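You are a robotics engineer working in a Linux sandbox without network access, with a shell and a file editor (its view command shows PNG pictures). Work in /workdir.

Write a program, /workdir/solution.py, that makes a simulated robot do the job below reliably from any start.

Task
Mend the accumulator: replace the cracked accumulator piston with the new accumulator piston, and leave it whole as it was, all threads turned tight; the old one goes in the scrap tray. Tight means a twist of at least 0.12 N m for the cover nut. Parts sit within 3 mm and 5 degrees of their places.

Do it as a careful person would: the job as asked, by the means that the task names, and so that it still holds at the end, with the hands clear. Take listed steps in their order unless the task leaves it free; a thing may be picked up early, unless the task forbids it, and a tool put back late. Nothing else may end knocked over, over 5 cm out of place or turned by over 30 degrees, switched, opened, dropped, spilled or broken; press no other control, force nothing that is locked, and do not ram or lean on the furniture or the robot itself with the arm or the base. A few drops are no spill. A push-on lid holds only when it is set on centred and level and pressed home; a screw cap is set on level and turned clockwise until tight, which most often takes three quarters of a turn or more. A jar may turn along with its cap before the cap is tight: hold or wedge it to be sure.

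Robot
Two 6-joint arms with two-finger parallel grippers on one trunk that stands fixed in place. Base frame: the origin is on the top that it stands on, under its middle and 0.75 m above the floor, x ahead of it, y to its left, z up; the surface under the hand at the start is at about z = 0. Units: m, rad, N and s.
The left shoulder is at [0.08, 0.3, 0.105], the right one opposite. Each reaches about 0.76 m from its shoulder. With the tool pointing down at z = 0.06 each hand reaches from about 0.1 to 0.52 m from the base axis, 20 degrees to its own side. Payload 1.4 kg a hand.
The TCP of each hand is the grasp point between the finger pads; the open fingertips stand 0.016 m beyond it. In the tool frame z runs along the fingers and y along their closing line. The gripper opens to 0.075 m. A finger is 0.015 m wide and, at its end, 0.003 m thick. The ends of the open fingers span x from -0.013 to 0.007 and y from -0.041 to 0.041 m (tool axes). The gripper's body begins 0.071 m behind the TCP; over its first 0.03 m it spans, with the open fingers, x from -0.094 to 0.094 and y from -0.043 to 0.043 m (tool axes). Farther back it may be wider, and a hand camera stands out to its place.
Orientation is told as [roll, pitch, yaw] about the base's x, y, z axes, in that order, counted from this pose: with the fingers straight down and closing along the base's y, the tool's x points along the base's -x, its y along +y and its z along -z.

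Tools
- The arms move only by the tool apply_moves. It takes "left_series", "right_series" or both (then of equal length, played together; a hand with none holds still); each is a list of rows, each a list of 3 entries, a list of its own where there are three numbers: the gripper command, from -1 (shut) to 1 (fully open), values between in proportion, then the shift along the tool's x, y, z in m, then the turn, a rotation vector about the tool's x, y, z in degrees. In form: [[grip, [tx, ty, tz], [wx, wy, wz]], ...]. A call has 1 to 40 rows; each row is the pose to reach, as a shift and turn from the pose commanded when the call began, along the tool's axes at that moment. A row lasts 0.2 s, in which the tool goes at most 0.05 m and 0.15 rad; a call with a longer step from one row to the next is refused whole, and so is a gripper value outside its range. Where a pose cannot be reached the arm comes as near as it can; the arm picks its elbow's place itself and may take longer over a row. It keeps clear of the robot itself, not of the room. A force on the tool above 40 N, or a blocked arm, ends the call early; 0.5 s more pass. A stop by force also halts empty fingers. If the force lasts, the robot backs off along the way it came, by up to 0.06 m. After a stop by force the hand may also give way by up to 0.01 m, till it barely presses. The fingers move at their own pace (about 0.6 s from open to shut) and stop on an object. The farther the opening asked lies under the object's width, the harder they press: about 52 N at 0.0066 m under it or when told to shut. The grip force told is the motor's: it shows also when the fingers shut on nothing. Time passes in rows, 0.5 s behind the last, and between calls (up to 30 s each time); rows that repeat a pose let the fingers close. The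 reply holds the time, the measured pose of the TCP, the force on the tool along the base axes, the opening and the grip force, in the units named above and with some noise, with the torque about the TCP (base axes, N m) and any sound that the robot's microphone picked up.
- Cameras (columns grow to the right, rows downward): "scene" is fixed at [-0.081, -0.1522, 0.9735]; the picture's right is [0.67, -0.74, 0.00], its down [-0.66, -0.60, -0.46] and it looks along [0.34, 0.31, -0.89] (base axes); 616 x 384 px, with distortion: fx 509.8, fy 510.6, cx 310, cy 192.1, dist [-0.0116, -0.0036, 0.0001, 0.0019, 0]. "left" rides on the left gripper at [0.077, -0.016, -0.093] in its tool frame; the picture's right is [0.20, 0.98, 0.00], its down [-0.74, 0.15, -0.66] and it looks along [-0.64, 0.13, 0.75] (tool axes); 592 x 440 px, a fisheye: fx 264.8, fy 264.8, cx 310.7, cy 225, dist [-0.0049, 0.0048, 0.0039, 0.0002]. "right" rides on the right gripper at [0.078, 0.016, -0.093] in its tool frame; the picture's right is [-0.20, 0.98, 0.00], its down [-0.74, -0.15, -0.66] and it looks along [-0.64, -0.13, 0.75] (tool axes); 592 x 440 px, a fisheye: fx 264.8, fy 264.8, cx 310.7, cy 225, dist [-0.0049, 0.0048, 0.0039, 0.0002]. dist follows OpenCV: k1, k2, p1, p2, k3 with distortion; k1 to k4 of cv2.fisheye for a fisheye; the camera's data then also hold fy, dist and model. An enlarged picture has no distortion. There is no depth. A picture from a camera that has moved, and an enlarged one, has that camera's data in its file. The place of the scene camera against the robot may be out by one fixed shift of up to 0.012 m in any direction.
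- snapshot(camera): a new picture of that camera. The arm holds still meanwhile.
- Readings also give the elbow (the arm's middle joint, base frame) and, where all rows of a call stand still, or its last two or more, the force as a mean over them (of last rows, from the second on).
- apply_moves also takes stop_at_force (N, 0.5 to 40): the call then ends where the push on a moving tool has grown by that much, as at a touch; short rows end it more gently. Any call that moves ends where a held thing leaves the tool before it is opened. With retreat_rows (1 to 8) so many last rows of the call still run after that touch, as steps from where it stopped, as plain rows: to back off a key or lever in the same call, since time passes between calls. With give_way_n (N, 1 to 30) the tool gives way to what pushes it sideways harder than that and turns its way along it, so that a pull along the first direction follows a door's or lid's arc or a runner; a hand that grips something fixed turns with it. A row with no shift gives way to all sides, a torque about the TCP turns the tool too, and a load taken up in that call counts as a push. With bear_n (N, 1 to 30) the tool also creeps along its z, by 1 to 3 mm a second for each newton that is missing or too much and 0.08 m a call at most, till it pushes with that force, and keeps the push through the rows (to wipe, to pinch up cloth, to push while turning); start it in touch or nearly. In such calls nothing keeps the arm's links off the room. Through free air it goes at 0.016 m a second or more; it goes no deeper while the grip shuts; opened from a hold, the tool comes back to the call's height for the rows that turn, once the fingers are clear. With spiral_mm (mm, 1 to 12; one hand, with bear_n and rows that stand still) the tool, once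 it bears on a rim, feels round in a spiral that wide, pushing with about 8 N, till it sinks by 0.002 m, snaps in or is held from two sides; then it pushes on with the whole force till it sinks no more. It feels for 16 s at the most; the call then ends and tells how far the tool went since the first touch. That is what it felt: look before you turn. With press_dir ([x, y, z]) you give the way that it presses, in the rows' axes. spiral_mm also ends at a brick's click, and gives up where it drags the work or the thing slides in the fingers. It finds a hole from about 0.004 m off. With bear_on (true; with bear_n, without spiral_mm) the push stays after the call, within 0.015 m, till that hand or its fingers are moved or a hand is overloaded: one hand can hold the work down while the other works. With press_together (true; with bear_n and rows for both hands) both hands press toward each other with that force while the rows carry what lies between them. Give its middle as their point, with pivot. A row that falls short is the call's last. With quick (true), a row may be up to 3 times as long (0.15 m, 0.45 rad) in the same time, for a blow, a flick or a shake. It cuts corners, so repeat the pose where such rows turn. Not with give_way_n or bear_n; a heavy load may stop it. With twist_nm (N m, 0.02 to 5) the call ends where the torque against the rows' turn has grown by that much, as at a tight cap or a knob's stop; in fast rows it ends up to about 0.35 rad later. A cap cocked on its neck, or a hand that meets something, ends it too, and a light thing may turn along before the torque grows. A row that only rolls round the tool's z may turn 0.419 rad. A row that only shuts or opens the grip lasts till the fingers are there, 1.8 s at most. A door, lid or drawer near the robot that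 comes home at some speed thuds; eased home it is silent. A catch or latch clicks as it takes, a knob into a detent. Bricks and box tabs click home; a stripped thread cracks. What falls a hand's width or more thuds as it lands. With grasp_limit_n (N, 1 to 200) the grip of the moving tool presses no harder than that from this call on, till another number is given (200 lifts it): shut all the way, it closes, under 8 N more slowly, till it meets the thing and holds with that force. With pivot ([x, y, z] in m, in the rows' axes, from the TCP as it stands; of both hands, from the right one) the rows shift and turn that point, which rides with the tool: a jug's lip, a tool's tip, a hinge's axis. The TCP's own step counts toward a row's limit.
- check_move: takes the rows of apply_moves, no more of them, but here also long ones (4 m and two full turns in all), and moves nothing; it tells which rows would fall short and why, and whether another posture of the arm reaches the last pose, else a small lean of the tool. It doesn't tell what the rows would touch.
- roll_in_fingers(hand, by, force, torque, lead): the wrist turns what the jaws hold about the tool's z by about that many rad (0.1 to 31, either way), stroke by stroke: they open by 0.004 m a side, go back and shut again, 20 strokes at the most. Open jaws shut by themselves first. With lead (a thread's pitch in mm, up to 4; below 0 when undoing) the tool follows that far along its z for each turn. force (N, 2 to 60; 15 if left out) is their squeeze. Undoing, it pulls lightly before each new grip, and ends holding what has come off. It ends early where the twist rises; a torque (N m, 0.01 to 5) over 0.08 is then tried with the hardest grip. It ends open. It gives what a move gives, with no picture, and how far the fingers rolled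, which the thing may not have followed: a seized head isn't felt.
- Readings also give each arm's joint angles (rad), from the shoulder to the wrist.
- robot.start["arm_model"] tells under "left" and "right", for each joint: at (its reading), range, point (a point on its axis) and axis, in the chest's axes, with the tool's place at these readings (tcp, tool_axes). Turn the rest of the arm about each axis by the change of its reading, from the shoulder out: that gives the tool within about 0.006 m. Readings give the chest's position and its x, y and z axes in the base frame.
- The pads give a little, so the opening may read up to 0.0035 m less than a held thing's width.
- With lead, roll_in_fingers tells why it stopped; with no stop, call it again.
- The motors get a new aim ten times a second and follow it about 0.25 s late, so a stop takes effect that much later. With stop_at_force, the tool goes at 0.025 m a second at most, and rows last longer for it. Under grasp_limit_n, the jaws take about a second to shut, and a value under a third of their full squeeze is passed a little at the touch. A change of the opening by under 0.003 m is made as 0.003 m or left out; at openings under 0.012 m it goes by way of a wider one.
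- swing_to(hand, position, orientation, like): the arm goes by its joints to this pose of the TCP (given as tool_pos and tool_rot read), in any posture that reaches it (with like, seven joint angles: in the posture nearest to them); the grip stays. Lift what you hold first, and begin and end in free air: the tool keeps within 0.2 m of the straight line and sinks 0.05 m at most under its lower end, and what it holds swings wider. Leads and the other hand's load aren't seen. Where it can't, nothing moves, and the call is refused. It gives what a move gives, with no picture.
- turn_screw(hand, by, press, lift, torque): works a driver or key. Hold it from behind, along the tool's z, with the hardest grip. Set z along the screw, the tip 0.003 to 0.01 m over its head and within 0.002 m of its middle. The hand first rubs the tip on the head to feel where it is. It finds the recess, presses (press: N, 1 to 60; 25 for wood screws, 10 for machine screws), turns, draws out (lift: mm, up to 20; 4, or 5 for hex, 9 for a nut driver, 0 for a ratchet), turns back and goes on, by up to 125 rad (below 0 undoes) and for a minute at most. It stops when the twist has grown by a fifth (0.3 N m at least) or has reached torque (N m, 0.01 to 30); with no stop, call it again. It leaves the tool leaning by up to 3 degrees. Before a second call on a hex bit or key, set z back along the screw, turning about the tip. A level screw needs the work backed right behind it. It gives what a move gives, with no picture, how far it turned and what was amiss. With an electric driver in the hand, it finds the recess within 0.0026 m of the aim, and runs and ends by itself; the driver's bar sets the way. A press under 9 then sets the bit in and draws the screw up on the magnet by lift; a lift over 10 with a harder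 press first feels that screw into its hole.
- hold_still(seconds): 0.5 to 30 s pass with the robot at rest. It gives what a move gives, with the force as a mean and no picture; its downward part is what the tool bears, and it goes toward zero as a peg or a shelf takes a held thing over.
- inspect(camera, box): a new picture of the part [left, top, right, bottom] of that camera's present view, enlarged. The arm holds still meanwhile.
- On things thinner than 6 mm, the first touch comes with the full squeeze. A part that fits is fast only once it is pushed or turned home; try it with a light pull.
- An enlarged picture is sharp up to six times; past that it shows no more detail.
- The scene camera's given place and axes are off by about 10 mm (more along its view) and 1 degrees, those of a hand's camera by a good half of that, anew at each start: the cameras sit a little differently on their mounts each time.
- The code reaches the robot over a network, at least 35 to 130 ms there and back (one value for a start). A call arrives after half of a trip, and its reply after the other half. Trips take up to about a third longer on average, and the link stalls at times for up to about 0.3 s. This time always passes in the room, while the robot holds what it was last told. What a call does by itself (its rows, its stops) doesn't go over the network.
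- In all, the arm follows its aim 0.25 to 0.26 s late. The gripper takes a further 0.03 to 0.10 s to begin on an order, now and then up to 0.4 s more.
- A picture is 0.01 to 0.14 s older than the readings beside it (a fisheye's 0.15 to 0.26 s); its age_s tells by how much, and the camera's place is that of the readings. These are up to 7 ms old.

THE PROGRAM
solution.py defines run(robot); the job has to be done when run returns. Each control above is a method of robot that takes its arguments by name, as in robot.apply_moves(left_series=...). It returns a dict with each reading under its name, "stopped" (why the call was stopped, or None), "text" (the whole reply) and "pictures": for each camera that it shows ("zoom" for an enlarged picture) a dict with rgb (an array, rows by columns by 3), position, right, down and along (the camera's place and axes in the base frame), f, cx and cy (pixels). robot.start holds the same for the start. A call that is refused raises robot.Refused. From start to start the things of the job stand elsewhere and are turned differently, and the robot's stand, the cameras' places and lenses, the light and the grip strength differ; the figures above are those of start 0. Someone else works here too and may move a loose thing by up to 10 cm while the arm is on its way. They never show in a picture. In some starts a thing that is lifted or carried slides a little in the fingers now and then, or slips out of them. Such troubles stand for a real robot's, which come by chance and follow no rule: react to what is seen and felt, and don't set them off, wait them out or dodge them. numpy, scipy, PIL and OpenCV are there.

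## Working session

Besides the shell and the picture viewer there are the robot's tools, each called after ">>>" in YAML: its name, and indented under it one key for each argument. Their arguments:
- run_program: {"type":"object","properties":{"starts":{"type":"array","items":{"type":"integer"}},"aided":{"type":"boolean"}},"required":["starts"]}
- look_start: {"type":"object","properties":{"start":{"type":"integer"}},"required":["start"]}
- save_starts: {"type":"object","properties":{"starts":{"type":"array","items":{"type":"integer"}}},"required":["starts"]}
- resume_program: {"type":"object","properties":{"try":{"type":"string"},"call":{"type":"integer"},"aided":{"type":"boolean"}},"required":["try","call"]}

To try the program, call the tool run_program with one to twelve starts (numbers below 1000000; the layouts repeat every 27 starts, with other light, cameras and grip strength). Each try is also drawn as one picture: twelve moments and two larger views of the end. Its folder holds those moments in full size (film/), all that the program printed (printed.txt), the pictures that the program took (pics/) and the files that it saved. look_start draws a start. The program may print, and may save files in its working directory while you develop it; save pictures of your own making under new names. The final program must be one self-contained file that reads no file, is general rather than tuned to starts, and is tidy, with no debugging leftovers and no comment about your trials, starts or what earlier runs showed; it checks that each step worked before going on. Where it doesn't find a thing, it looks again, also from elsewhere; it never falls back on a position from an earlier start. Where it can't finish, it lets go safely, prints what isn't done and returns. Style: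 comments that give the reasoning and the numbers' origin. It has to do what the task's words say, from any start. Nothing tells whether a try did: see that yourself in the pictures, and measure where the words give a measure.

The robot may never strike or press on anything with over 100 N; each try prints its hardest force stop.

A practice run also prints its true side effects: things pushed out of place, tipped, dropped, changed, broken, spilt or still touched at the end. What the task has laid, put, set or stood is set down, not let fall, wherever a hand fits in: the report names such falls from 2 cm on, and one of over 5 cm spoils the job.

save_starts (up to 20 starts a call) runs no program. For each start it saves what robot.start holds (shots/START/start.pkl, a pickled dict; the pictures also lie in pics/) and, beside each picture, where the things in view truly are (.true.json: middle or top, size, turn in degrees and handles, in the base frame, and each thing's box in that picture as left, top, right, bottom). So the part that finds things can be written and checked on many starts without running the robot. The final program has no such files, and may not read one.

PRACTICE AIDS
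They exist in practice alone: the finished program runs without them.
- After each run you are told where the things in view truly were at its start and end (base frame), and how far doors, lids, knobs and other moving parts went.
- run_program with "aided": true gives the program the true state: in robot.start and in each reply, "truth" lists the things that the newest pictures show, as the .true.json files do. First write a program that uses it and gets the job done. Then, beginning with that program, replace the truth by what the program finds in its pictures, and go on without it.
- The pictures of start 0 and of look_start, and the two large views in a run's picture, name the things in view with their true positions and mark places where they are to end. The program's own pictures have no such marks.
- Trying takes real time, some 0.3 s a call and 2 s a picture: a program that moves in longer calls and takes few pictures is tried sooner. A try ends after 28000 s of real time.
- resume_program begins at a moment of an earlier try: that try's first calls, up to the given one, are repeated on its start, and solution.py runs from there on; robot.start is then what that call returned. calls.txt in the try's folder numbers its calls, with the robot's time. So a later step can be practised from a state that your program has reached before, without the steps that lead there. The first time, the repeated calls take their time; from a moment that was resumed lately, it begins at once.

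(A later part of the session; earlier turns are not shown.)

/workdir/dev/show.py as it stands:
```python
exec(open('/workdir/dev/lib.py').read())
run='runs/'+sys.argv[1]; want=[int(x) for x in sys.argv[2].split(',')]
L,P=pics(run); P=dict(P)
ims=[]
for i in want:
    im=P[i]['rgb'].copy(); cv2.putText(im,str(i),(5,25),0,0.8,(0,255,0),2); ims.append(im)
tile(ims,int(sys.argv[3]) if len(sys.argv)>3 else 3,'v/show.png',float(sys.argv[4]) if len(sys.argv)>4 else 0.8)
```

>>> run_program:
  starts: [115,119,120,121,122,123,124,125,126,127,128,129]
  aided: true

```text
start 115: the program ran to its end; ended at 1595 s after 963 calls; force stops 0; side effects: none; picture: runs/052_start115/film.png
truly, at the start (base frame, m): new accumulator piston middle [0.211, 0.21, 0.022], turned -128.0 degrees; accumulator cover middle [0.298, 0.08, 0.067], turned -90.0 degrees; cover nut middle [0.338, 0.08, 0.065], turned -90.0 degrees; cover nut middle [0.258, 0.126, 0.065], turned -90.0 degrees; cover nut middle [0.259, 0.034, 0.065], turned -90.0 degrees; scrap tray top [0.37, -0.1, 0.004], turned -90.0 degrees; leaflet middle [0.507, 0.211, 0.133], turned -99.0 degrees; pump cover middle [0.36, -0.35, 0.012], turned -90.0 degrees; outer rotor middle [0.25, -0.375, 0.006], turned -90.0 degrees; scrap tray middle [0.37, -0.1, 0.014], turned -90.0 degrees; pump body middle [0.285, -0.52, 0.018], turned -90.0 degrees; pump dowel middle [0.405, -0.555, 0.017], turned -90.0 degrees; leaflet middle [0.614, -0.52, 0.133], turned -90.0 degrees; pump dowel middle [0.405, -0.595, 0.017], turned -90.0 degrees; inner rotor middle [0.415, 0.6, 0.028], turned -92.0 degrees; pump screw middle [0.405, -0.635, 0.014], turned -90.0 degrees
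truly, at the end (base frame, m): new accumulator piston middle [0.285, 0.08, 0.05], turned -143.0 degrees; accumulator cover middle [0.298, 0.08, 0.067], turned -90.0 degrees; cover nut middle [0.338, 0.08, 0.064], turned 57.0 degrees; cover nut middle [0.259, 0.126, 0.064], turned 57.0 degrees; cover nut middle [0.259, 0.034, 0.064], turned 45.0 degrees; cracked accumulator piston middle [0.373, -0.102, 0.026], turned -98.0 degrees; scrap tray top [0.37, -0.1, 0.004], turned -90.0 degrees; outer rotor middle [0.25, -0.375, 0.006], turned -90.0 degrees; pump body middle [0.285, -0.52, 0.018], turned -90.0 degrees; pump cover middle [0.36, -0.35, 0.012], turned -90.0 degrees; pump dowel middle [0.405, -0.555, 0.017], turned -90.0 degrees; pump dowel middle [0.405, -0.595, 0.017], turned -90.0 degrees; inner rotor middle [0.415, 0.6, 0.028], turned -92.0 degrees; leaflet middle [0.507, 0.211, 0.133], turned -99.0 degrees; scrap tray middle [0.37, -0.1, 0.014], turned -90.0 degrees; cross screwdriver middle [0.29, -0.745, 0.015], turned -110.0 degrees
The accumulator is mended and the cracked piston is in the scrap tray.

start 119: the program ran to its end; ended at 1573 s after 973 calls; force stops 0; side effects: none; picture: runs/052_start119/film.png
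truly, at the start (base frame, m): new accumulator piston middle [0.108, 0.1, 0.022], turned -155.0 degrees; accumulator cover middle [0.248, 0.08, 0.067], turned -90.0 degrees; cover nut middle [0.288, 0.08, 0.065], turned -90.0 degrees; cover nut middle [0.208, 0.126, 0.065], turned -90.0 degrees; cover nut middle [0.209, 0.034, 0.065], turned -90.0 degrees; scrap tray top [0.179, -0.069, 0.004], turned 64.0 degrees; pump cover middle [0.31, -0.35, 0.012], turned -90.0 degrees; outer rotor middle [0.2, -0.375, 0.006], turned -90.0 degrees; leaflet middle [0.488, 0.11, 0.133], turned -80.0 degrees; leaflet middle [0.564, -0.52, 0.133], turned -90.0 degrees; pump dowel middle [0.355, -0.555, 0.017], turned -90.0 degrees; pump body middle [0.235, -0.52, 0.018], turned -90.0 degrees; pump dowel middle [0.355, -0.595, 0.017], turned -90.0 degrees; inner rotor middle [0.365, 0.6, 0.028], turned -92.0 degrees; scrap tray middle [0.179, -0.069, 0.014], turned 64.0 degrees; pump screw middle [0.355, -0.635, 0.014], turned -90.0 degrees
truly, at the end (base frame, m): accumulator cover middle [0.248, 0.079, 0.067], turned -90.0 degrees; cover nut middle [0.288, 0.08, 0.064], turned 54.0 degrees; cover nut middle [0.209, 0.126, 0.064], turned 49.0 degrees; cover nut middle [0.209, 0.034, 0.064], turned -81.0 degrees; cracked accumulator piston middle [0.179, -0.072, 0.026], turned -110.0 degrees; outer rotor middle [0.2, -0.375, 0.006], turned -90.0 degrees; pump cover middle [0.31, -0.35, 0.012], turned -90.0 degrees; pump body middle [0.235, -0.52, 0.018], turned -90.0 degrees; pump dowel middle [0.355, -0.555, 0.017], turned -90.0 degrees; pump dowel middle [0.355, -0.595, 0.017], turned -90.0 degrees; inner rotor middle [0.365, 0.6, 0.028], turned -92.0 degrees; leaflet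 middle [0.564, -0.52, 0.133], turned -90.0 degrees; scrap tray middle [0.179, -0.069, 0.014], turned 64.0 degrees; cross screwdriver middle [0.24, -0.745, 0.015], turned -110.0 degrees; leaflet middle [0.488, 0.11, 0.133], turned -80.0 degrees
The accumulator is mended and the cracked piston is in the scrap tray.

start 120: the program ran to its end; ended at 1749 s after 1024 calls; force stops 0; side effects: none; picture: runs/052_start120/film.png
truly, at the start (base frame, m): new accumulator piston middle [0.262, -0.144, 0.022], turned -20.0 degrees; accumulator cover middle [0.298, 0.03, 0.067], turned -90.0 degrees; cover nut middle [0.338, 0.03, 0.065], turned -90.0 degrees; cover nut middle [0.258, 0.076, 0.065], turned -90.0 degrees; cover nut middle [0.259, -0.016, 0.065], turned -90.0 degrees; scrap tray top [0.414, 0.074, 0.004], turned 72.0 degrees; pump cover middle [0.36, -0.4, 0.012], turned -90.0 degrees; outer rotor middle [0.25, -0.425, 0.006], turned -90.0 degrees; scrap tray middle [0.414, 0.074, 0.014], turned 72.0 degrees; inner rotor middle [0.415, 0.55, 0.028], turned -92.0 degrees; pump body middle [0.285, -0.57, 0.018], turned -90.0 degrees; pump dowel middle [0.405, -0.605, 0.017], turned -90.0 degrees; leaflet middle [0.614, -0.57, 0.133], turned -90.0 degrees; leaflet middle [0.608, -0.012, 0.133], turned -91.0 degrees; pump dowel middle [0.405, -0.645, 0.017], turned -90.0 degrees; pump screw middle [0.405, -0.685, 0.014], turned -90.0 degrees
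truly, at the end (base frame, m): accumulator cover middle [0.298, 0.03, 0.067], turned -90.0 degrees; cover nut middle [0.338, 0.03, 0.064], turned 57.0 degrees; cover nut middle [0.259, 0.076, 0.064], turned 51.0 degrees; cover nut middle [0.259, -0.016, 0.064], turned 39.0 degrees; cracked accumulator piston middle [0.414, 0.074, 0.026], turned -72.0 degrees; scrap tray top [0.414, 0.074, 0.004], turned 71.0 degrees; outer rotor middle [0.25, -0.425, 0.006], turned -90.0 degrees; pump cover middle [0.36, -0.4, 0.012], turned -90.0 degrees; pump body middle [0.285, -0.57, 0.018], turned -90.0 degrees; inner rotor middle [0.415, 0.55, 0.028], turned -92.0 degrees; pump dowel middle [0.405, -0.605, 0.017], turned -90.0 degrees; pump dowel middle [0.405, -0.645, 0.017], turned -90.0 degrees; scrap tray middle [0.414, 0.074, 0.014], turned 71.0 degrees; leaflet middle [0.614, -0.57, 0.133], turned -90.0 degrees; cross screwdriver middle [0.29, -0.795, 0.015], turned -110.0 degrees
The accumulator is mended and the cracked piston is in the scrap tray.

start 121: the program ran to its end; ended at 1651 s after 1018 calls; force stops 0; side effects: none; picture: runs/052_start121/film.png
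truly, at the start (base frame, m): new accumulator piston middle [0.281, 0.302, 0.022], turned -60.0 degrees; accumulator cover middle [0.298, 0.18, 0.067], turned -90.0 degrees; cover nut middle [0.338, 0.18, 0.065], turned -90.0 degrees; cover nut middle [0.258, 0.226, 0.065], turned -90.0 degrees; cover nut middle [0.259, 0.134, 0.065], turned -90.0 degrees; scrap tray top [0.37, 0.0, 0.004], turned -90.0 degrees; pump cover middle [0.36, -0.25, 0.012], turned -90.0 degrees; leaflet middle [0.567, 0.271, 0.133], turned -86.0 degrees; outer rotor middle [0.25, -0.275, 0.006], turned -90.0 degrees; pump dowel middle [0.405, -0.455, 0.017], turned -90.0 degrees; pump body middle [0.285, -0.42, 0.018], turned -90.0 degrees; pump dowel middle [0.405, -0.495, 0.017], turned -90.0 degrees; leaflet middle [0.614, -0.42, 0.133], turned -90.0 degrees; pump screw middle [0.405, -0.535, 0.014], turned -90.0 degrees; pump screw middle [0.405, -0.575, 0.014], turned -90.0 degrees; scrap tray middle [0.37, 0.0, 0.014], turned -90.0 degrees
truly, at the end (base frame, m): new accumulator piston middle [0.285, 0.18, 0.05], turned -91.0 degrees; accumulator cover middle [0.298, 0.18, 0.067], turned -90.0 degrees; cover nut middle [0.338, 0.18, 0.064], turned 73.0 degrees; cover nut middle [0.259, 0.226, 0.064], turned 82.0 degrees; cover nut middle [0.259, 0.134, 0.064], turned 61.0 degrees; cracked accumulator piston middle [0.374, -0.002, 0.026], turned -106.0 degrees; scrap tray top [0.37, 0.0, 0.004], turned -90.0 degrees; pump body middle [0.285, -0.42, 0.018], turned -90.0 degrees; outer rotor middle [0.25, -0.275, 0.006], turned -90.0 degrees; pump dowel middle [0.405, -0.455, 0.017], turned -90.0 degrees; pump cover middle [0.36, -0.25, 0.012], turned -90.0 degrees; pump dowel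 middle [0.405, -0.495, 0.017], turned -90.0 degrees; pump screw middle [0.405, -0.535, 0.014], turned -90.0 degrees; cross screwdriver middle [0.29, -0.645, 0.015], turned -110.0 degrees; leaflet middle [0.567, 0.271, 0.133], turned -86.0 degrees; inner rotor middle [0.415, 0.7, 0.028], turned -92.0 degrees
The accumulator is mended and the cracked piston is in the scrap tray.

start 122: the program ran to its end; ended at 1594 s after 973 calls; force stops 0; side effects: none; picture: runs/052_start122/film.png
truly, at the start (base frame, m): new accumulator piston middle [0.125, -0.01, 0.022], turned 149.0 degrees; accumulator cover middle [0.298, 0.03, 0.067], turned -90.0 degrees; cover nut middle [0.338, 0.03, 0.065], turned -90.0 degrees; cover nut middle [0.258, 0.076, 0.065], turned -90.0 degrees; cover nut middle [0.259, -0.016, 0.065], turned -90.0 degrees; scrap tray top [0.332, -0.112, 0.004], turned 47.0 degrees; pump cover middle [0.36, -0.4, 0.012], turned -90.0 degrees; scrap tray middle [0.332, -0.112, 0.014], turned 47.0 degrees; outer rotor middle [0.25, -0.425, 0.006], turned -90.0 degrees; inner rotor middle [0.415, 0.55, 0.028], turned -92.0 degrees; pump body middle [0.285, -0.57, 0.018], turned -90.0 degrees; leaflet middle [0.565, 0.019, 0.133], turned -97.0 degrees; pump dowel middle [0.405, -0.605, 0.017], turned -90.0 degrees; leaflet middle [0.614, -0.57, 0.133], turned -90.0 degrees; pump dowel middle [0.405, -0.645, 0.017], turned -90.0 degrees; pump screw middle [0.405, -0.685, 0.014], turned -90.0 degrees
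truly, at the end (base frame, m): accumulator cover middle [0.298, 0.029, 0.067], turned -90.0 degrees; cover nut middle [0.338, 0.03, 0.064], turned 54.0 degrees; cover nut middle [0.258, 0.076, 0.064], turned 42.0 degrees; cover nut middle [0.258, -0.016, 0.064], turned -79.0 degrees; cracked accumulator piston middle [0.335, -0.117, 0.026], turned -96.0 degrees; scrap tray top [0.332, -0.112, 0.004], turned 47.0 degrees; outer rotor middle [0.25, -0.425, 0.006], turned -90.0 degrees; pump cover middle [0.36, -0.4, 0.012], turned -90.0 degrees; pump body middle [0.285, -0.57, 0.018], turned -90.0 degrees; inner rotor middle [0.415, 0.55, 0.028], turned -92.0 degrees; pump dowel middle [0.405, -0.605, 0.017], turned -90.0 degrees; scrap tray middle [0.332, -0.112, 0.014], turned 47.0 degrees; pump dowel middle [0.405, -0.645, 0.017], turned -90.0 degrees; leaflet middle [0.614, -0.57, 0.133], turned -90.0 degrees; cross screwdriver middle [0.29, -0.795, 0.015], turned -110.0 degrees
The accumulator is mended and the cracked piston is in the scrap tray.

start 123: the program ran to its end; ended at 1610 s after 926 calls; force stops 0; side effects: none; picture: runs/052_start123/film.png
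truly, at the start (base frame, m): new accumulator piston middle [0.302, 0.182, 0.022], turned -45.0 degrees; accumulator cover middle [0.248, 0.08, 0.067], turned -90.0 degrees; cover nut middle [0.288, 0.08, 0.065], turned -90.0 degrees; cover nut middle [0.208, 0.126, 0.065], turned -90.0 degrees; cover nut middle [0.209, 0.034, 0.065], turned -90.0 degrees; scrap tray top [0.325, -0.026, 0.004], turned -175.0 degrees; pump cover middle [0.31, -0.35, 0.012], turned -90.0 degrees; outer rotor middle [0.2, -0.375, 0.006], turned -90.0 degrees; leaflet middle [0.564, -0.52, 0.133], turned -90.0 degrees; pump dowel middle [0.355, -0.555, 0.017], turned -90.0 degrees; pump body middle [0.235, -0.52, 0.018], turned -90.0 degrees; scrap tray middle [0.325, -0.026, 0.014], turned -175.0 degrees; leaflet middle [0.542, -0.015, 0.133], turned -90.0 degrees; pump dowel middle [0.355, -0.595, 0.017], turned -90.0 degrees; inner rotor middle [0.365, 0.6, 0.028], turned -92.0 degrees; pump screw middle [0.355, -0.635, 0.014], turned -90.0 degrees
truly, at the end (base frame, m): new accumulator piston middle [0.235, 0.08, 0.05], turned -71.0 degrees; accumulator cover middle [0.247, 0.08, 0.067], turned -90.0 degrees; cover nut middle [0.288, 0.08, 0.064], turned 56.0 degrees; cover nut middle [0.208, 0.126, 0.064], turned 51.0 degrees; cover nut middle [0.209, 0.034, 0.064], turned -80.0 degrees; cracked accumulator piston middle [0.325, -0.026, 0.026], turned -89.0 degrees; scrap tray top [0.325, -0.026, 0.004], turned -175.0 degrees; outer rotor middle [0.2, -0.375, 0.006], turned -90.0 degrees; pump cover middle [0.31, -0.35, 0.012], turned -90.0 degrees; pump body middle [0.235, -0.52, 0.018], turned -90.0 degrees; pump dowel middle [0.355, -0.555, 0.017], turned -90.0 degrees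; pump dowel middle [0.355, -0.595, 0.017], turned -90.0 degrees; inner rotor middle [0.365, 0.6, 0.028], turned -92.0 degrees; leaflet middle [0.564, -0.52, 0.133], turned -90.0 degrees; cross screwdriver middle [0.24, -0.745, 0.015], turned -110.0 degrees; scrap tray middle [0.325, -0.026, 0.014], turned -175.0 degrees
The accumulator is mended and the cracked piston is in the scrap tray.

start 124: the program ran to its end; ended at 1088 s after 670 calls; force stops 0; side effects: cracked piston was dropped, not set down; picture: runs/052_start124/film.png
truly, at the start (base frame, m): new accumulator piston middle [0.194, 0.072, 0.022], turned -153.0 degrees; accumulator cover middle [0.248, 0.18, 0.067], turned -90.0 degrees; cover nut middle [0.288, 0.18, 0.065], turned -90.0 degrees; cover nut middle [0.208, 0.226, 0.065], turned -90.0 degrees; cover nut middle [0.209, 0.134, 0.065], turned -90.0 degrees; scrap tray top [0.366, 0.223, 0.004], turned -70.0 degrees; scrap tray middle [0.366, 0.223, 0.014], turned -70.0 degrees; pump cover middle [0.31, -0.25, 0.012], turned -90.0 degrees; leaflet middle [0.562, 0.242, 0.133], turned -91.0 degrees; pump dowel middle [0.355, -0.455, 0.017], turned -90.0 degrees; leaflet middle [0.564, -0.42, 0.133], turned -90.0 degrees; outer rotor middle [0.2, -0.275, 0.006], turned -90.0 degrees; pump dowel middle [0.355, -0.495, 0.017], turned -90.0 degrees; pump body middle [0.235, -0.42, 0.018], turned -90.0 degrees; pump screw middle [0.355, -0.535, 0.014], turned -90.0 degrees; pump screw middle [0.355, -0.575, 0.014], turned -90.0 degrees
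truly, at the end (base frame, m): wide spring middle [0.235, 0.18, 0.029], turned -90.0 degrees; new accumulator piston middle [0.194, 0.072, 0.022], turned -153.0 degrees; narrow spring middle [0.296, 0.05, 0.015], turned -102.0 degrees; accumulator cover middle [0.296, 0.398, 0.015], turned -35.0 degrees; cover nut middle [0.198, -0.032, 0.006], turned -38.0 degrees; cover nut middle [0.37, 0.079, 0.006], turned -6.0 degrees; cover nut middle [0.27, -0.017, 0.006], turned -28.0 degrees; cracked accumulator piston middle [0.366, 0.198, 0.023], turned -65.0 degrees; scrap tray top [0.373, 0.225, 0.004], turned -68.0 degrees; pump body middle [0.235, -0.42, 0.018], turned -90.0 degrees; outer rotor middle [0.2, -0.275, 0.006], turned -90.0 degrees; pump dowel middle [0.355, -0.455, 0.017], turned -90.0 degrees; pump dowel middle [0.355, -0.495, 0.017], turned -90.0 degrees; pump cover middle [0.31, -0.25, 0.012], turned -90.0 degrees; pump screw middle [0.355, -0.535, 0.014], turned -90.0 degrees; pump screw middle [0.355, -0.575, 0.014], turned -90.0 degrees
Beginning anew with the cracked piston: it slipped from the fingers.
For the left arm, the cracked piston is not to be found.
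For the right arm, the accumulator is not to be seen.
For the left arm, the cracked piston is not to be found.
For the right arm, the accumulator is not to be seen.
For the left arm, the cracked piston is not to be found.
For the right arm, the accumulator is not to be seen.
Stopped while scrapping the cracked piston: the cracked piston did not get there in seven goes. Not done: scrapping the cracked piston; fitting the new piston; fitting the spring; fitting the cover; tightening cover nut 1; tightening cover nut 2; tightening cover nut 3

start 125: the program ran to its end; ended at 1554 s after 953 calls; force stops 0; side effects: none; picture: runs/052_start125/film.png
truly, at the start (base frame, m): new accumulator piston middle [0.14, 0.104, 0.022], turned -107.0 degrees; accumulator cover middle [0.298, 0.18, 0.067], turned -90.0 degrees; cover nut middle [0.338, 0.18, 0.065], turned -90.0 degrees; cover nut middle [0.258, 0.226, 0.065], turned -90.0 degrees; cover nut middle [0.259, 0.134, 0.065], turned -90.0 degrees; scrap tray top [0.37, 0.0, 0.004], turned -90.0 degrees; pump cover middle [0.36, -0.25, 0.012], turned -90.0 degrees; outer rotor middle [0.25, -0.275, 0.006], turned -90.0 degrees; pump dowel middle [0.405, -0.455, 0.017], turned -90.0 degrees; pump body middle [0.285, -0.42, 0.018], turned -90.0 degrees; pump dowel middle [0.405, -0.495, 0.017], turned -90.0 degrees; leaflet middle [0.614, -0.42, 0.133], turned -90.0 degrees; pump screw middle [0.405, -0.535, 0.014], turned -90.0 degrees; leaflet middle [0.601, 0.116, 0.133], turned -88.0 degrees; pump screw middle [0.405, -0.575, 0.014], turned -90.0 degrees; scrap tray middle [0.37, 0.0, 0.014], turned -90.0 degrees
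truly, at the end (base frame, m): accumulator cover middle [0.298, 0.18, 0.067], turned -90.0 degrees; cover nut middle [0.338, 0.18, 0.064], turned 78.0 degrees; cover nut middle [0.259, 0.226, 0.064], turned 80.0 degrees; cover nut middle [0.259, 0.134, 0.064], turned 63.0 degrees; cracked accumulator piston middle [0.37, 0.001, 0.026], turned -107.0 degrees; scrap tray top [0.37, 0.0, 0.004], turned -90.0 degrees; pump body middle [0.285, -0.42, 0.018], turned -90.0 degrees; outer rotor middle [0.25, -0.275, 0.006], turned -90.0 degrees; pump dowel middle [0.405, -0.455, 0.017], turned -90.0 degrees; pump dowel middle [0.405, -0.495, 0.017], turned -90.0 degrees; pump cover middle [0.36, -0.25, 0.012], turned -90.0 degrees; cross screwdriver middle [0.29, -0.645, 0.015], turned -110.0 degrees; inner rotor middle [0.415, 0.7, 0.028], turned -92.0 degrees; leaflet middle [0.614, -0.42, 0.133], turned -90.0 degrees
Beginning anew with the cover nut: it slipped from the fingers.
Beginning anew with the cover nut: it slipped from the fingers.
The accumulator is mended and the cracked piston is in the scrap tray.

start 126: the program ran to its end; ended at 2086 s after 1401 calls; force stops 0; side effects: none; picture: runs/052_start126/film.png
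truly, at the start (base frame, m): new accumulator piston middle [0.188, 0.009, 0.022], turned -141.0 degrees; accumulator cover middle [0.198, 0.18, 0.067], turned -90.0 degrees; cover nut middle [0.238, 0.18, 0.065], turned -90.0 degrees; cover nut middle [0.158, 0.226, 0.065], turned -90.0 degrees; cover nut middle [0.159, 0.134, 0.065], turned -90.0 degrees; scrap tray top [0.301, 0.101, 0.004], turned -93.0 degrees; leaflet middle [0.514, -0.42, 0.133], turned -90.0 degrees; pump cover middle [0.26, -0.25, 0.012], turned -90.0 degrees; pump dowel middle [0.305, -0.455, 0.017], turned -90.0 degrees; scrap tray middle [0.301, 0.101, 0.014], turned -93.0 degrees; leaflet middle [0.518, 0.083, 0.133], turned -91.0 degrees; pump dowel middle [0.305, -0.495, 0.017], turned -90.0 degrees; pump body middle [0.185, -0.42, 0.018], turned -90.0 degrees; outer rotor middle [0.15, -0.275, 0.006], turned -90.0 degrees; pump screw middle [0.305, -0.535, 0.014], turned -90.0 degrees; pump screw middle [0.305, -0.575, 0.014], turned -90.0 degrees
truly, at the end (base frame, m): accumulator cover middle [0.198, 0.181, 0.067], turned -90.0 degrees; cover nut middle [0.238, 0.18, 0.064], turned 69.0 degrees; cover nut middle [0.158, 0.226, 0.064], turned 59.0 degrees; cover nut middle [0.159, 0.134, 0.064], turned 44.0 degrees; cracked accumulator piston middle [0.301, 0.102, 0.026], turned -88.0 degrees; scrap tray top [0.301, 0.101, 0.004], turned -93.0 degrees; pump body middle [0.185, -0.42, 0.018], turned -90.0 degrees; pump dowel middle [0.305, -0.455, 0.017], turned -90.0 degrees; pump dowel middle [0.305, -0.495, 0.017], turned -90.0 degrees; pump screw middle [0.305, -0.535, 0.014], turned -90.0 degrees; outer rotor middle [0.15, -0.275, 0.006], turned -90.0 degrees; pump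 cover middle [0.26, -0.25, 0.012], turned -90.0 degrees; leaflet middle [0.514, -0.42, 0.133], turned -90.0 degrees; cross screwdriver middle [0.19, -0.645, 0.015], turned -110.0 degrees; scrap tray middle [0.301, 0.101, 0.014], turned -93.0 degrees
Beginning anew with the cover: it slipped from the fingers.
The accumulator is mended and the cracked piston is in the scrap tray.

start 127: the program ran to its end; ended at 1822 s after 1102 calls; force stops 0; side effects: none; picture: runs/052_start127/film.png
truly, at the start (base frame, m): new accumulator piston middle [0.114, -0.047, 0.022], turned -13.0 degrees; accumulator cover middle [0.248, -0.02, 0.067], turned -90.0 degrees; cover nut middle [0.288, -0.02, 0.065], turned -90.0 degrees; cover nut middle [0.208, 0.026, 0.065], turned -90.0 degrees; cover nut middle [0.209, -0.066, 0.065], turned -90.0 degrees; scrap tray top [0.32, -0.2, 0.004], turned -90.0 degrees; scrap tray middle [0.32, -0.2, 0.014], turned -90.0 degrees; pump cover middle [0.31, -0.45, 0.012], turned -90.0 degrees; inner rotor middle [0.365, 0.5, 0.028], turned -92.0 degrees; leaflet middle [0.525, 0.037, 0.133], turned -85.0 degrees; outer rotor middle [0.2, -0.475, 0.006], turned -90.0 degrees; leaflet middle [0.564, -0.62, 0.133], turned -90.0 degrees; pump dowel middle [0.355, -0.655, 0.017], turned -90.0 degrees; pump body middle [0.235, -0.62, 0.018], turned -90.0 degrees; pump dowel middle [0.355, -0.695, 0.017], turned -90.0 degrees
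truly, at the end (base frame, m): accumulator cover middle [0.249, -0.019, 0.067], turned -90.0 degrees; cover nut middle [0.288, -0.02, 0.064], turned 91.0 degrees; cover nut middle [0.208, 0.026, 0.064], turned 42.0 degrees; cover nut middle [0.208, -0.066, 0.064], turned -81.0 degrees; cracked accumulator piston middle [0.32, -0.201, 0.026], turned -126.0 degrees; scrap tray top [0.32, -0.2, 0.004], turned -90.0 degrees; outer rotor middle [0.2, -0.475, 0.006], turned -90.0 degrees; pump cover middle [0.31, -0.45, 0.012], turned -90.0 degrees; inner rotor middle [0.365, 0.5, 0.028], turned -92.0 degrees; pump body middle [0.235, -0.62, 0.018], turned -90.0 degrees; scrap tray middle [0.32, -0.2, 0.014], turned -90.0 degrees; pump dowel middle [0.355, -0.655, 0.017], turned -90.0 degrees; pump dowel middle [0.355, -0.695, 0.017], turned -90.0 degrees; pump screw middle [0.355, -0.735, 0.014], turned -90.0 degrees; leaflet middle [0.564, -0.62, 0.133], turned -90.0 degrees
Beginning anew with the spring: it slipped from the fingers.
The accumulator is mended and the cracked piston is in the scrap tray.

start 128: the program ran to its end; ended at 1507 s after 918 calls; force stops 0; side effects: none; picture: runs/052_start128/film.png
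truly, at the start (base frame, m): new accumulator piston middle [0.213, -0.033, 0.022], turned -52.0 degrees; accumulator cover middle [0.298, 0.18, 0.067], turned -90.0 degrees; cover nut middle [0.338, 0.18, 0.065], turned -90.0 degrees; cover nut middle [0.258, 0.226, 0.065], turned -90.0 degrees; cover nut middle [0.259, 0.134, 0.065], turned -90.0 degrees; scrap tray top [0.418, 0.163, 0.004], turned -23.0 degrees; pump cover middle [0.36, -0.25, 0.012], turned -90.0 degrees; scrap tray middle [0.418, 0.163, 0.014], turned -23.0 degrees; outer rotor middle [0.25, -0.275, 0.006], turned -90.0 degrees; pump dowel middle [0.405, -0.455, 0.017], turned -90.0 degrees; pump body middle [0.285, -0.42, 0.018], turned -90.0 degrees; pump dowel middle [0.405, -0.495, 0.017], turned -90.0 degrees; leaflet middle [0.614, 0.18, 0.133], turned -90.0 degrees; leaflet middle [0.614, -0.42, 0.133], turned -90.0 degrees; pump screw middle [0.405, -0.535, 0.014], turned -90.0 degrees; pump screw middle [0.405, -0.575, 0.014], turned -90.0 degrees
truly, at the end (base frame, m): accumulator cover middle [0.298, 0.18, 0.067], turned -90.0 degrees; cover nut middle [0.338, 0.18, 0.064], turned 72.0 degrees; cover nut middle [0.259, 0.226, 0.064], turned 80.0 degrees; cover nut middle [0.259, 0.134, 0.064], turned 57.0 degrees; cracked accumulator piston middle [0.418, 0.163, 0.026], turned -83.0 degrees; scrap tray top [0.418, 0.163, 0.004], turned -23.0 degrees; pump body middle [0.285, -0.42, 0.018], turned -90.0 degrees; outer rotor middle [0.25, -0.275, 0.006], turned -90.0 degrees; pump dowel middle [0.405, -0.455, 0.017], turned -90.0 degrees; pump dowel middle [0.405, -0.495, 0.017], turned -90.0 degrees; pump cover middle [0.36, -0.25, 0.012], turned -90.0 degrees; cross screwdriver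 middle [0.29, -0.645, 0.015], turned -110.0 degrees; scrap tray middle [0.418, 0.163, 0.014], turned -23.0 degrees; inner rotor middle [0.415, 0.7, 0.028], turned -92.0 degrees; leaflet middle [0.614, -0.42, 0.133], turned -90.0 degrees; leaflet middle [0.614, 0.18, 0.133], turned -90.0 degrees
The accumulator is mended and the cracked piston is in the scrap tray.

start 129: the program ran to its end; ended at 1606 s after 960 calls; force stops 0; side effects: none; picture: runs/052_start129/film.png
truly, at the start (base frame, m): new accumulator piston middle [0.155, 0.006, 0.022], turned 48.0 degrees; accumulator cover middle [0.298, 0.03, 0.067], turned -90.0 degrees; cover nut middle [0.338, 0.03, 0.065], turned -90.0 degrees; cover nut middle [0.258, 0.076, 0.065], turned -90.0 degrees; cover nut middle [0.259, -0.016, 0.065], turned -90.0 degrees; scrap tray top [0.411, -0.011, 0.004], turned 131.0 degrees; pump cover middle [0.36, -0.4, 0.012], turned -90.0 degrees; outer rotor middle [0.25, -0.425, 0.006], turned -90.0 degrees; inner rotor middle [0.415, 0.55, 0.028], turned -92.0 degrees; scrap tray middle [0.411, -0.011, 0.014], turned 131.0 degrees; pump body middle [0.285, -0.57, 0.018], turned -90.0 degrees; pump dowel middle [0.405, -0.605, 0.017], turned -90.0 degrees; leaflet middle [0.614, -0.57, 0.133], turned -90.0 degrees; leaflet middle [0.613, 0.002, 0.133], turned -91.0 degrees; pump dowel middle [0.405, -0.645, 0.017], turned -90.0 degrees; pump screw middle [0.405, -0.685, 0.014], turned -90.0 degrees
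truly, at the end (base frame, m): accumulator cover middle [0.298, 0.03, 0.067], turned -90.0 degrees; cover nut middle [0.338, 0.03, 0.064], turned 56.0 degrees; cover nut middle [0.258, 0.076, 0.064], turned 52.0 degrees; cover nut middle [0.259, -0.016, 0.064], turned -78.0 degrees; cracked accumulator piston middle [0.412, -0.012, 0.026], turned -81.0 degrees; scrap tray top [0.411, -0.011, 0.004], turned 131.0 degrees; outer rotor middle [0.25, -0.425, 0.006], turned -90.0 degrees; pump cover middle [0.36, -0.4, 0.012], turned -90.0 degrees; pump body middle [0.285, -0.57, 0.018], turned -90.0 degrees; inner rotor middle [0.415, 0.55, 0.028], turned -92.0 degrees; pump dowel middle [0.405, -0.605, 0.017], turned -90.0 degrees; pump dowel middle [0.405, -0.645, 0.017], turned -90.0 degrees; pump screw middle [0.405, -0.685, 0.014], turned -90.0 degrees; leaflet middle [0.614, -0.57, 0.133], turned -90.0 degrees; cross screwdriver middle [0.29, -0.795, 0.015], turned -110.0 degrees
The accumulator is mended and the cracked piston is in the scrap tray.
```

```bash
cd /workdir && grep -v leeway runs/052_start124/trace.txt | awk '/take cracked/{n++} n>=1' | cut -c1-140 | head -70; grep -n "" runs/052_start124/calls.txt | sed -n 445,462p | cut -c1-160
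```

```text
439 == take cracked piston t 723.5
443       sight 0.79/0.90 0.2 0.6 0.5 -0.1 -0.1 0.0
443       seat cracked piston 0.80/1.00 0.1 -0.1 -0.3 0.1 0.0 -0.0
445       sight 0.76/0.85 -0.1 0.0 -0.3 0.2 0.1 0.1
448    shut cracked piston 0.0146 51.2
449 == put cracked piston t 738.5
451    !! stopped in row 9 (left hand): the held thing left the tool; the commanded pose is now the measured one
451 == lost cracked piston t 741.6
452 == take cracked piston t 742.8
458          true cracked accumulator piston [366, 198, 23] -65.0 129
458          true scrap tray [373, 225, 14] -68.0 0
458       spot cracked piston 20 0.06/0.90 342.5 210.7 0.7 -0.2 0.3 20.6
458       spot cracked piston 120 0.23/0.49 252.0 212.0 -0.0 -0.3 0.1 20.6
461       spot cracked piston 60 0.19/0.22 215.3 163.6 5.7 1.4 -0.0 20.6
461       spot cracked piston 60 0.14/0.98 210.7 192.8 51.1 -1.7 1.1 20.6
461       spot cracked piston 60 0.15/1.00 186.6 174.2 58.3 -2.1 -0.4 20.6
461       spot cracked piston 60 0.16/0.71 235.9 126.4 72.4 -1.5 2.2 20.6
464       spot cracked piston 60 0.45/1.00 378.2 207.2 3.8 -0.1 0.2 20.6
467       spot cracked piston 120 0.10/0.83 356.0 169.4 -1.6 -0.1 -0.1 20.6
470       spot cracked piston 120 0.17/0.45 250.7 212.5 0.5 0.1 -0.2 20.6
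473       spot cracked piston 120 0.16/0.74 276.7 155.0 -0.0 -0.1 0.1 20.6
476       spot cracked piston 120 0.21/1.00 341.3 100.1 -0.3 0.1 0.2 20.6
479       spot cracked piston 120 0.14/0.93 375.7 287.6 -0.7 -0.1 -0.1 20.6
482       spot cracked piston 120 0.22/1.00 267.8 -5.7 -1.6 0.0 -0.2 20.6
485       spot cracked piston 120 0.10/0.83 290.3 388.0 0.1 0.2 -0.2 20.6
488       spot cracked piston 120 0.15/0.88 185.2 0.6 -0.4 -0.1 0.1 20.6
491       spot cracked piston 120 0.21/1.00 252.2 -10.7 -1.6 -0.3 -0.1 20.5
502 calibrate 0.96 4.3 -1.5 -9.0 0.1 0.3 -0.1
506       discover 0.40/1.00 246.7 -426.8 -37.5 2.3 -1.3 -2.4
510       discover 0.36/1.00 238.6 -420.1 -31.2 -1.3 0.5 -4.4
514       discover 0.34/1.00 508.4 -252.3 15.8 -0.1 -1.6 7.0
518       discover 0.33/0.48 476.1 -239.0 22.0 1.4 0.4 5.7
522       discover 0.31/0.62 215.4 105.3 22.4 -4.5 2.6 -6.2
526       discover 0.32/0.99 230.1 146.4 19.2 -5.4 1.0 -1.7
528 == take cracked piston t 859.1
531       spot cracked piston 20 0.07/0.91 342.4 208.8 0.2 -0.2 0.2 20.6
531       spot cracked piston 120 0.21/0.56 274.7 158.3 -1.0 0.2 -0.2 20.6
534       spot cracked piston 60 0.18/0.19 217.7 166.5 5.3 0.6 -2.2 20.6
534       spot cracked piston 60 0.15/1.00 188.8 173.8 52.8 -2.4 -2.9 20.6
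534       spot cracked piston 60 0.16/1.00 185.8 173.6 57.2 -2.7 -0.4 20.6
534       spot cracked piston 60 0.17/0.71 234.2 124.8 72.4 -2.6 4.5 20.5
537       spot cracked piston 60 0.43/1.00 378.8 207.1 4.2 -0.3 0.1 20.6
540       spot cracked piston 120 0.12/0.83 357.6 168.7 -0.7 -0.2 -0.3 20.6
543       spot cracked piston 120 0.19/0.63 261.5 215.1 -0.4 0.0 -0.1 20.6
546       spot cracked piston 120 0.19/1.00 362.4 95.1 1.0 0.4 -0.1 20.6
549       spot cracked piston 120 0.23/1.00 344.5 98.2 -2.2 -0.1 0.3 20.6
552       spot cracked piston 120 0.15/0.93 373.7 285.8 -1.0 -0.2 0.2 20.5
555       spot cracked piston 120 0.23/1.00 267.2 -3.2 1.7 0.1 -0.4 20.6
558       spot cracked piston 120 0.11/0.82 287.3 388.8 -0.7 -0.1 0.3 20.6
561       spot cracked piston 120 0.13/0.87 185.0 2.3 0.4 -0.0 0.1 20.6
564       spot cracked piston 120 0.27/1.00 256.2 -11.6 -3.0 -0.1 0.1 20.6
573 calibrate 0.97 0.0 -0.0 -0.0 0.0 0.1 -0.0
577       discover 0.41/1.00 247.1 -425.8 -36.7 4.5 -2.0 -4.0
581       discover 0.36/1.00 239.4 -411.3 -24.8 1.8 2.0 -3.3
585       discover 0.33/0.83 504.5 -279.4 18.1 1.0 1.0 5.0
589       discover 0.31/0.51 474.6 -241.6 22.5 -0.8 1.6 1.5
593       discover 0.32/0.62 217.3 107.5 20.7 -1.5 -0.5 -4.4
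597       discover 0.29/0.93 207.6 125.8 1.6 -4.4 0.7 9.1
599 == take cracked piston t 973.3
602       spot cracked piston 20 0.07/0.90 343.1 209.9 -1.6 0.6 -0.3 20.6
602       spot cracked piston 120 0.21/0.46 252.6 210.9 0.4 -0.0 -0.2 20.6
605       spot cracked piston 60 0.17/0.23 214.8 162.5 5.5 1.0 -0.5 20.6
605       spot cracked piston 60 0.13/1.00 186.7 172.1 51.7 -3.4 0.3 20.6
605       spot cracked piston 60 0.12/0.75 239.5 125.5 59.1 1.7 -0.8 20.6
605       spot cracked piston 60 0.16/0.70 235.4 126.6 71.5 -0.5 2.5 20.6
608       spot cracked piston 60 0.45/1.00 379.0 206.2 4.0 0.0 0.1 20.6
611       spot cracked piston 120 0.13/0.83 356.4 169.4 -0.5 -0.5 0.2 20.6
614       spot cracked piston 120 0.16/0.87 248.3 236.2 -0.9 -0.3 -0.2 20.6
617       spot cracked piston 120 0.18/0.77 276.5 155.3 -0.3 -0.1 0.1 20.6
620       spot cracked piston 120 0.23/1.00 343.3 99.4 -1.6 0.4 0.4 20.5
445:445 731.9 s inspect
446:446 734.1 s apply_moves
447:447 735.3 s apply_moves
448:448 736.8 s apply_moves
449:449 738.5 s apply_moves
450:450 738.6 s check_move
451:451 741.6 s apply_moves
452:452 742.8 s apply_moves
453:453 743.6 s apply_moves
454:454 743.7 s check_move
455:455 744.7 s apply_moves
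456:456 745.5 s swing_to
457:457 748.1 s apply_moves
458:458 748.1 s inspect
459:459 749.2 s check_move
460:460 752.7 s apply_moves
461:461 752.7 s inspect
462:462 754.4 s check_move
```

View /workdir/runs/052_start124/film.png

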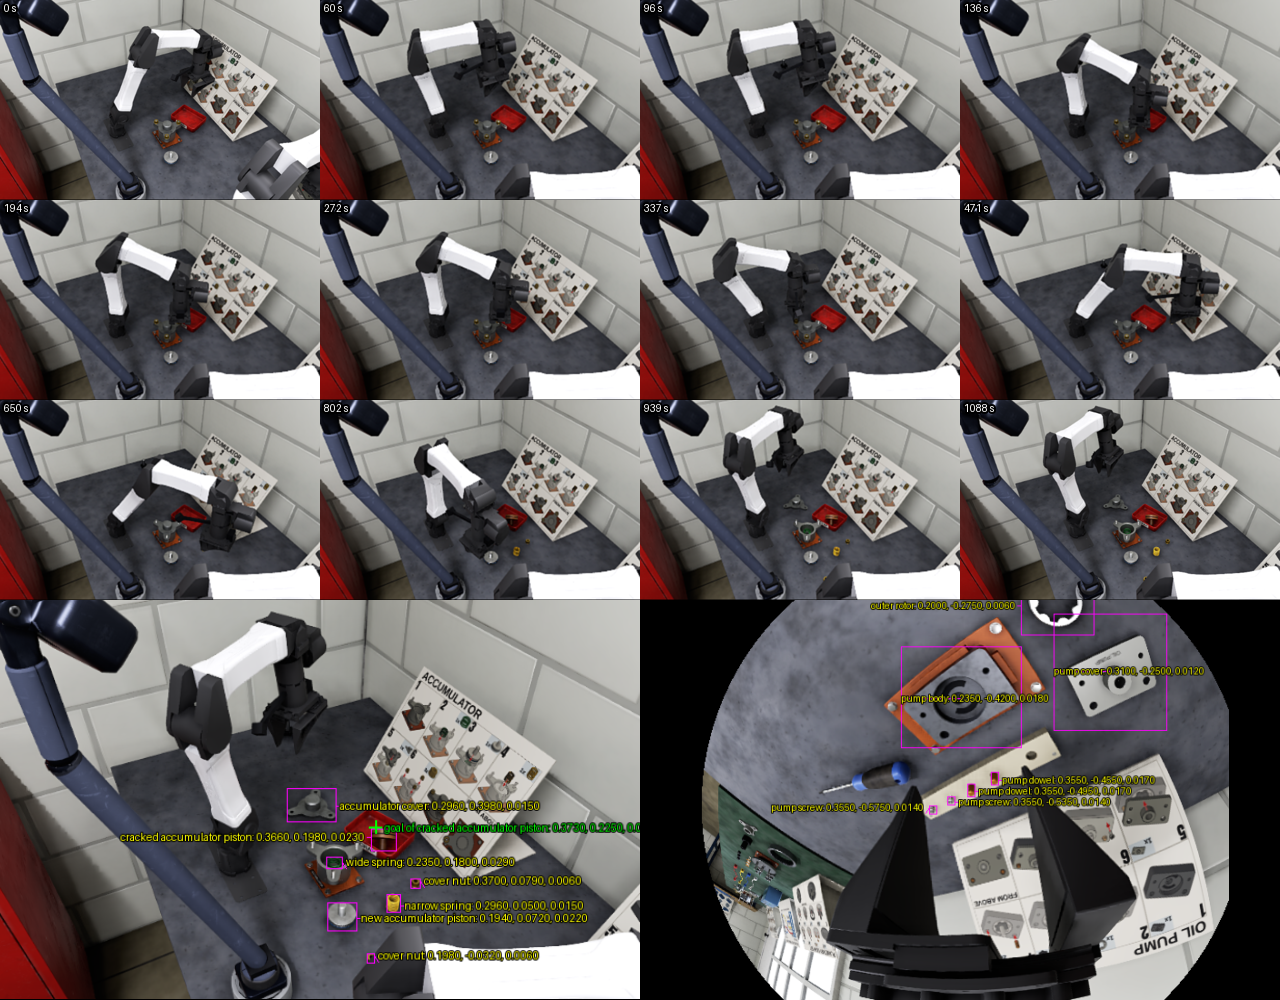

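```bash
cd /workdir && for f in runs/0{2[5-9],3[0-7],44,45,51,52}_*/trace.txt; do if grep -q "== lost" $f && ! grep -q DROP $f; then echo "## $f"; grep -v leeway $f | awk '/shut/{s=$0} /== put/{p=$0} /left the tool/{l=$0} /== lost/{print s; print p; print $0; n=6; next} n>0 && / true /{print; n--} /== put/{n=0}' | cut -c1-110; fi; done; ls -d runs/0{2[5-9],3[0-7],44,45,51,52}_* | wc -l
```

```text
## runs/029_start35/trace.txt
431    shut cracked piston 0.0149 47.9
432 == put cracked piston t 750.7
447 == lost cracked piston t 771.9
## runs/045_start59/trace.txt
786    shut cover 0.0372 58.0
750 == put spring t 1113.5
787 == lost cover t 1171.3
794          true accumulator cover [254, 454, 15] -10.0 0
## runs/045_start90/trace.txt
506    shut new piston 0.0148 58.0
477 == put cracked piston t 802.9
510 == lost new piston t 845.9
514          true new accumulator piston [148, -160, 22] -37.0 0
581    shut cover 0.0372 57.5
582 == put cover t 944.5
584 == lost cover t 946.5
591          true accumulator cover [323, 105, 15] -106.0 0
## runs/052_start124/trace.txt
448    shut cracked piston 0.0146 51.2
449 == put cracked piston t 738.5
451 == lost cracked piston t 741.6
458          true cracked accumulator piston [366, 198, 23] -65.0 129
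458          true scrap tray [373, 225, 14] -68.0 0
## runs/052_start125/trace.txt
695    shut cover nut 0.0175 50.1
696 == put cover nut t 1133.3
699 == lost cover nut t 1135.9
706          true cover nut [378, 450, 6] 55.0 0
714    shut cover nut 0.0175 49.2
696 == put cover nut t 1133.3
715 == lost cover nut t 1157.5
722          true cover nut [379, 448, 6] 60.0 0
## runs/052_start126/trace.txt
623    shut cover 0.0371 49.1
624 == put cover t 945.2
626 == lost cover t 948.5
633          true accumulator cover [271, 275, 15] -20.0 0
633          true cracked accumulator piston [185, 180, 50] -90.0 0
633          true narrow spring [185, 180, 61] -90.0 0
## runs/052_start127/trace.txt
493    shut spring 0.0226 56.6
494 == put spring t 837.5
499 == lost spring t 845.4
506          true narrow spring [358, -341, 15] -152.0 0
116
```

```bash
cd /workdir && python3 dev/show.py 052_start124 458,464,467 3 1.0
```

```text
(no output)
```

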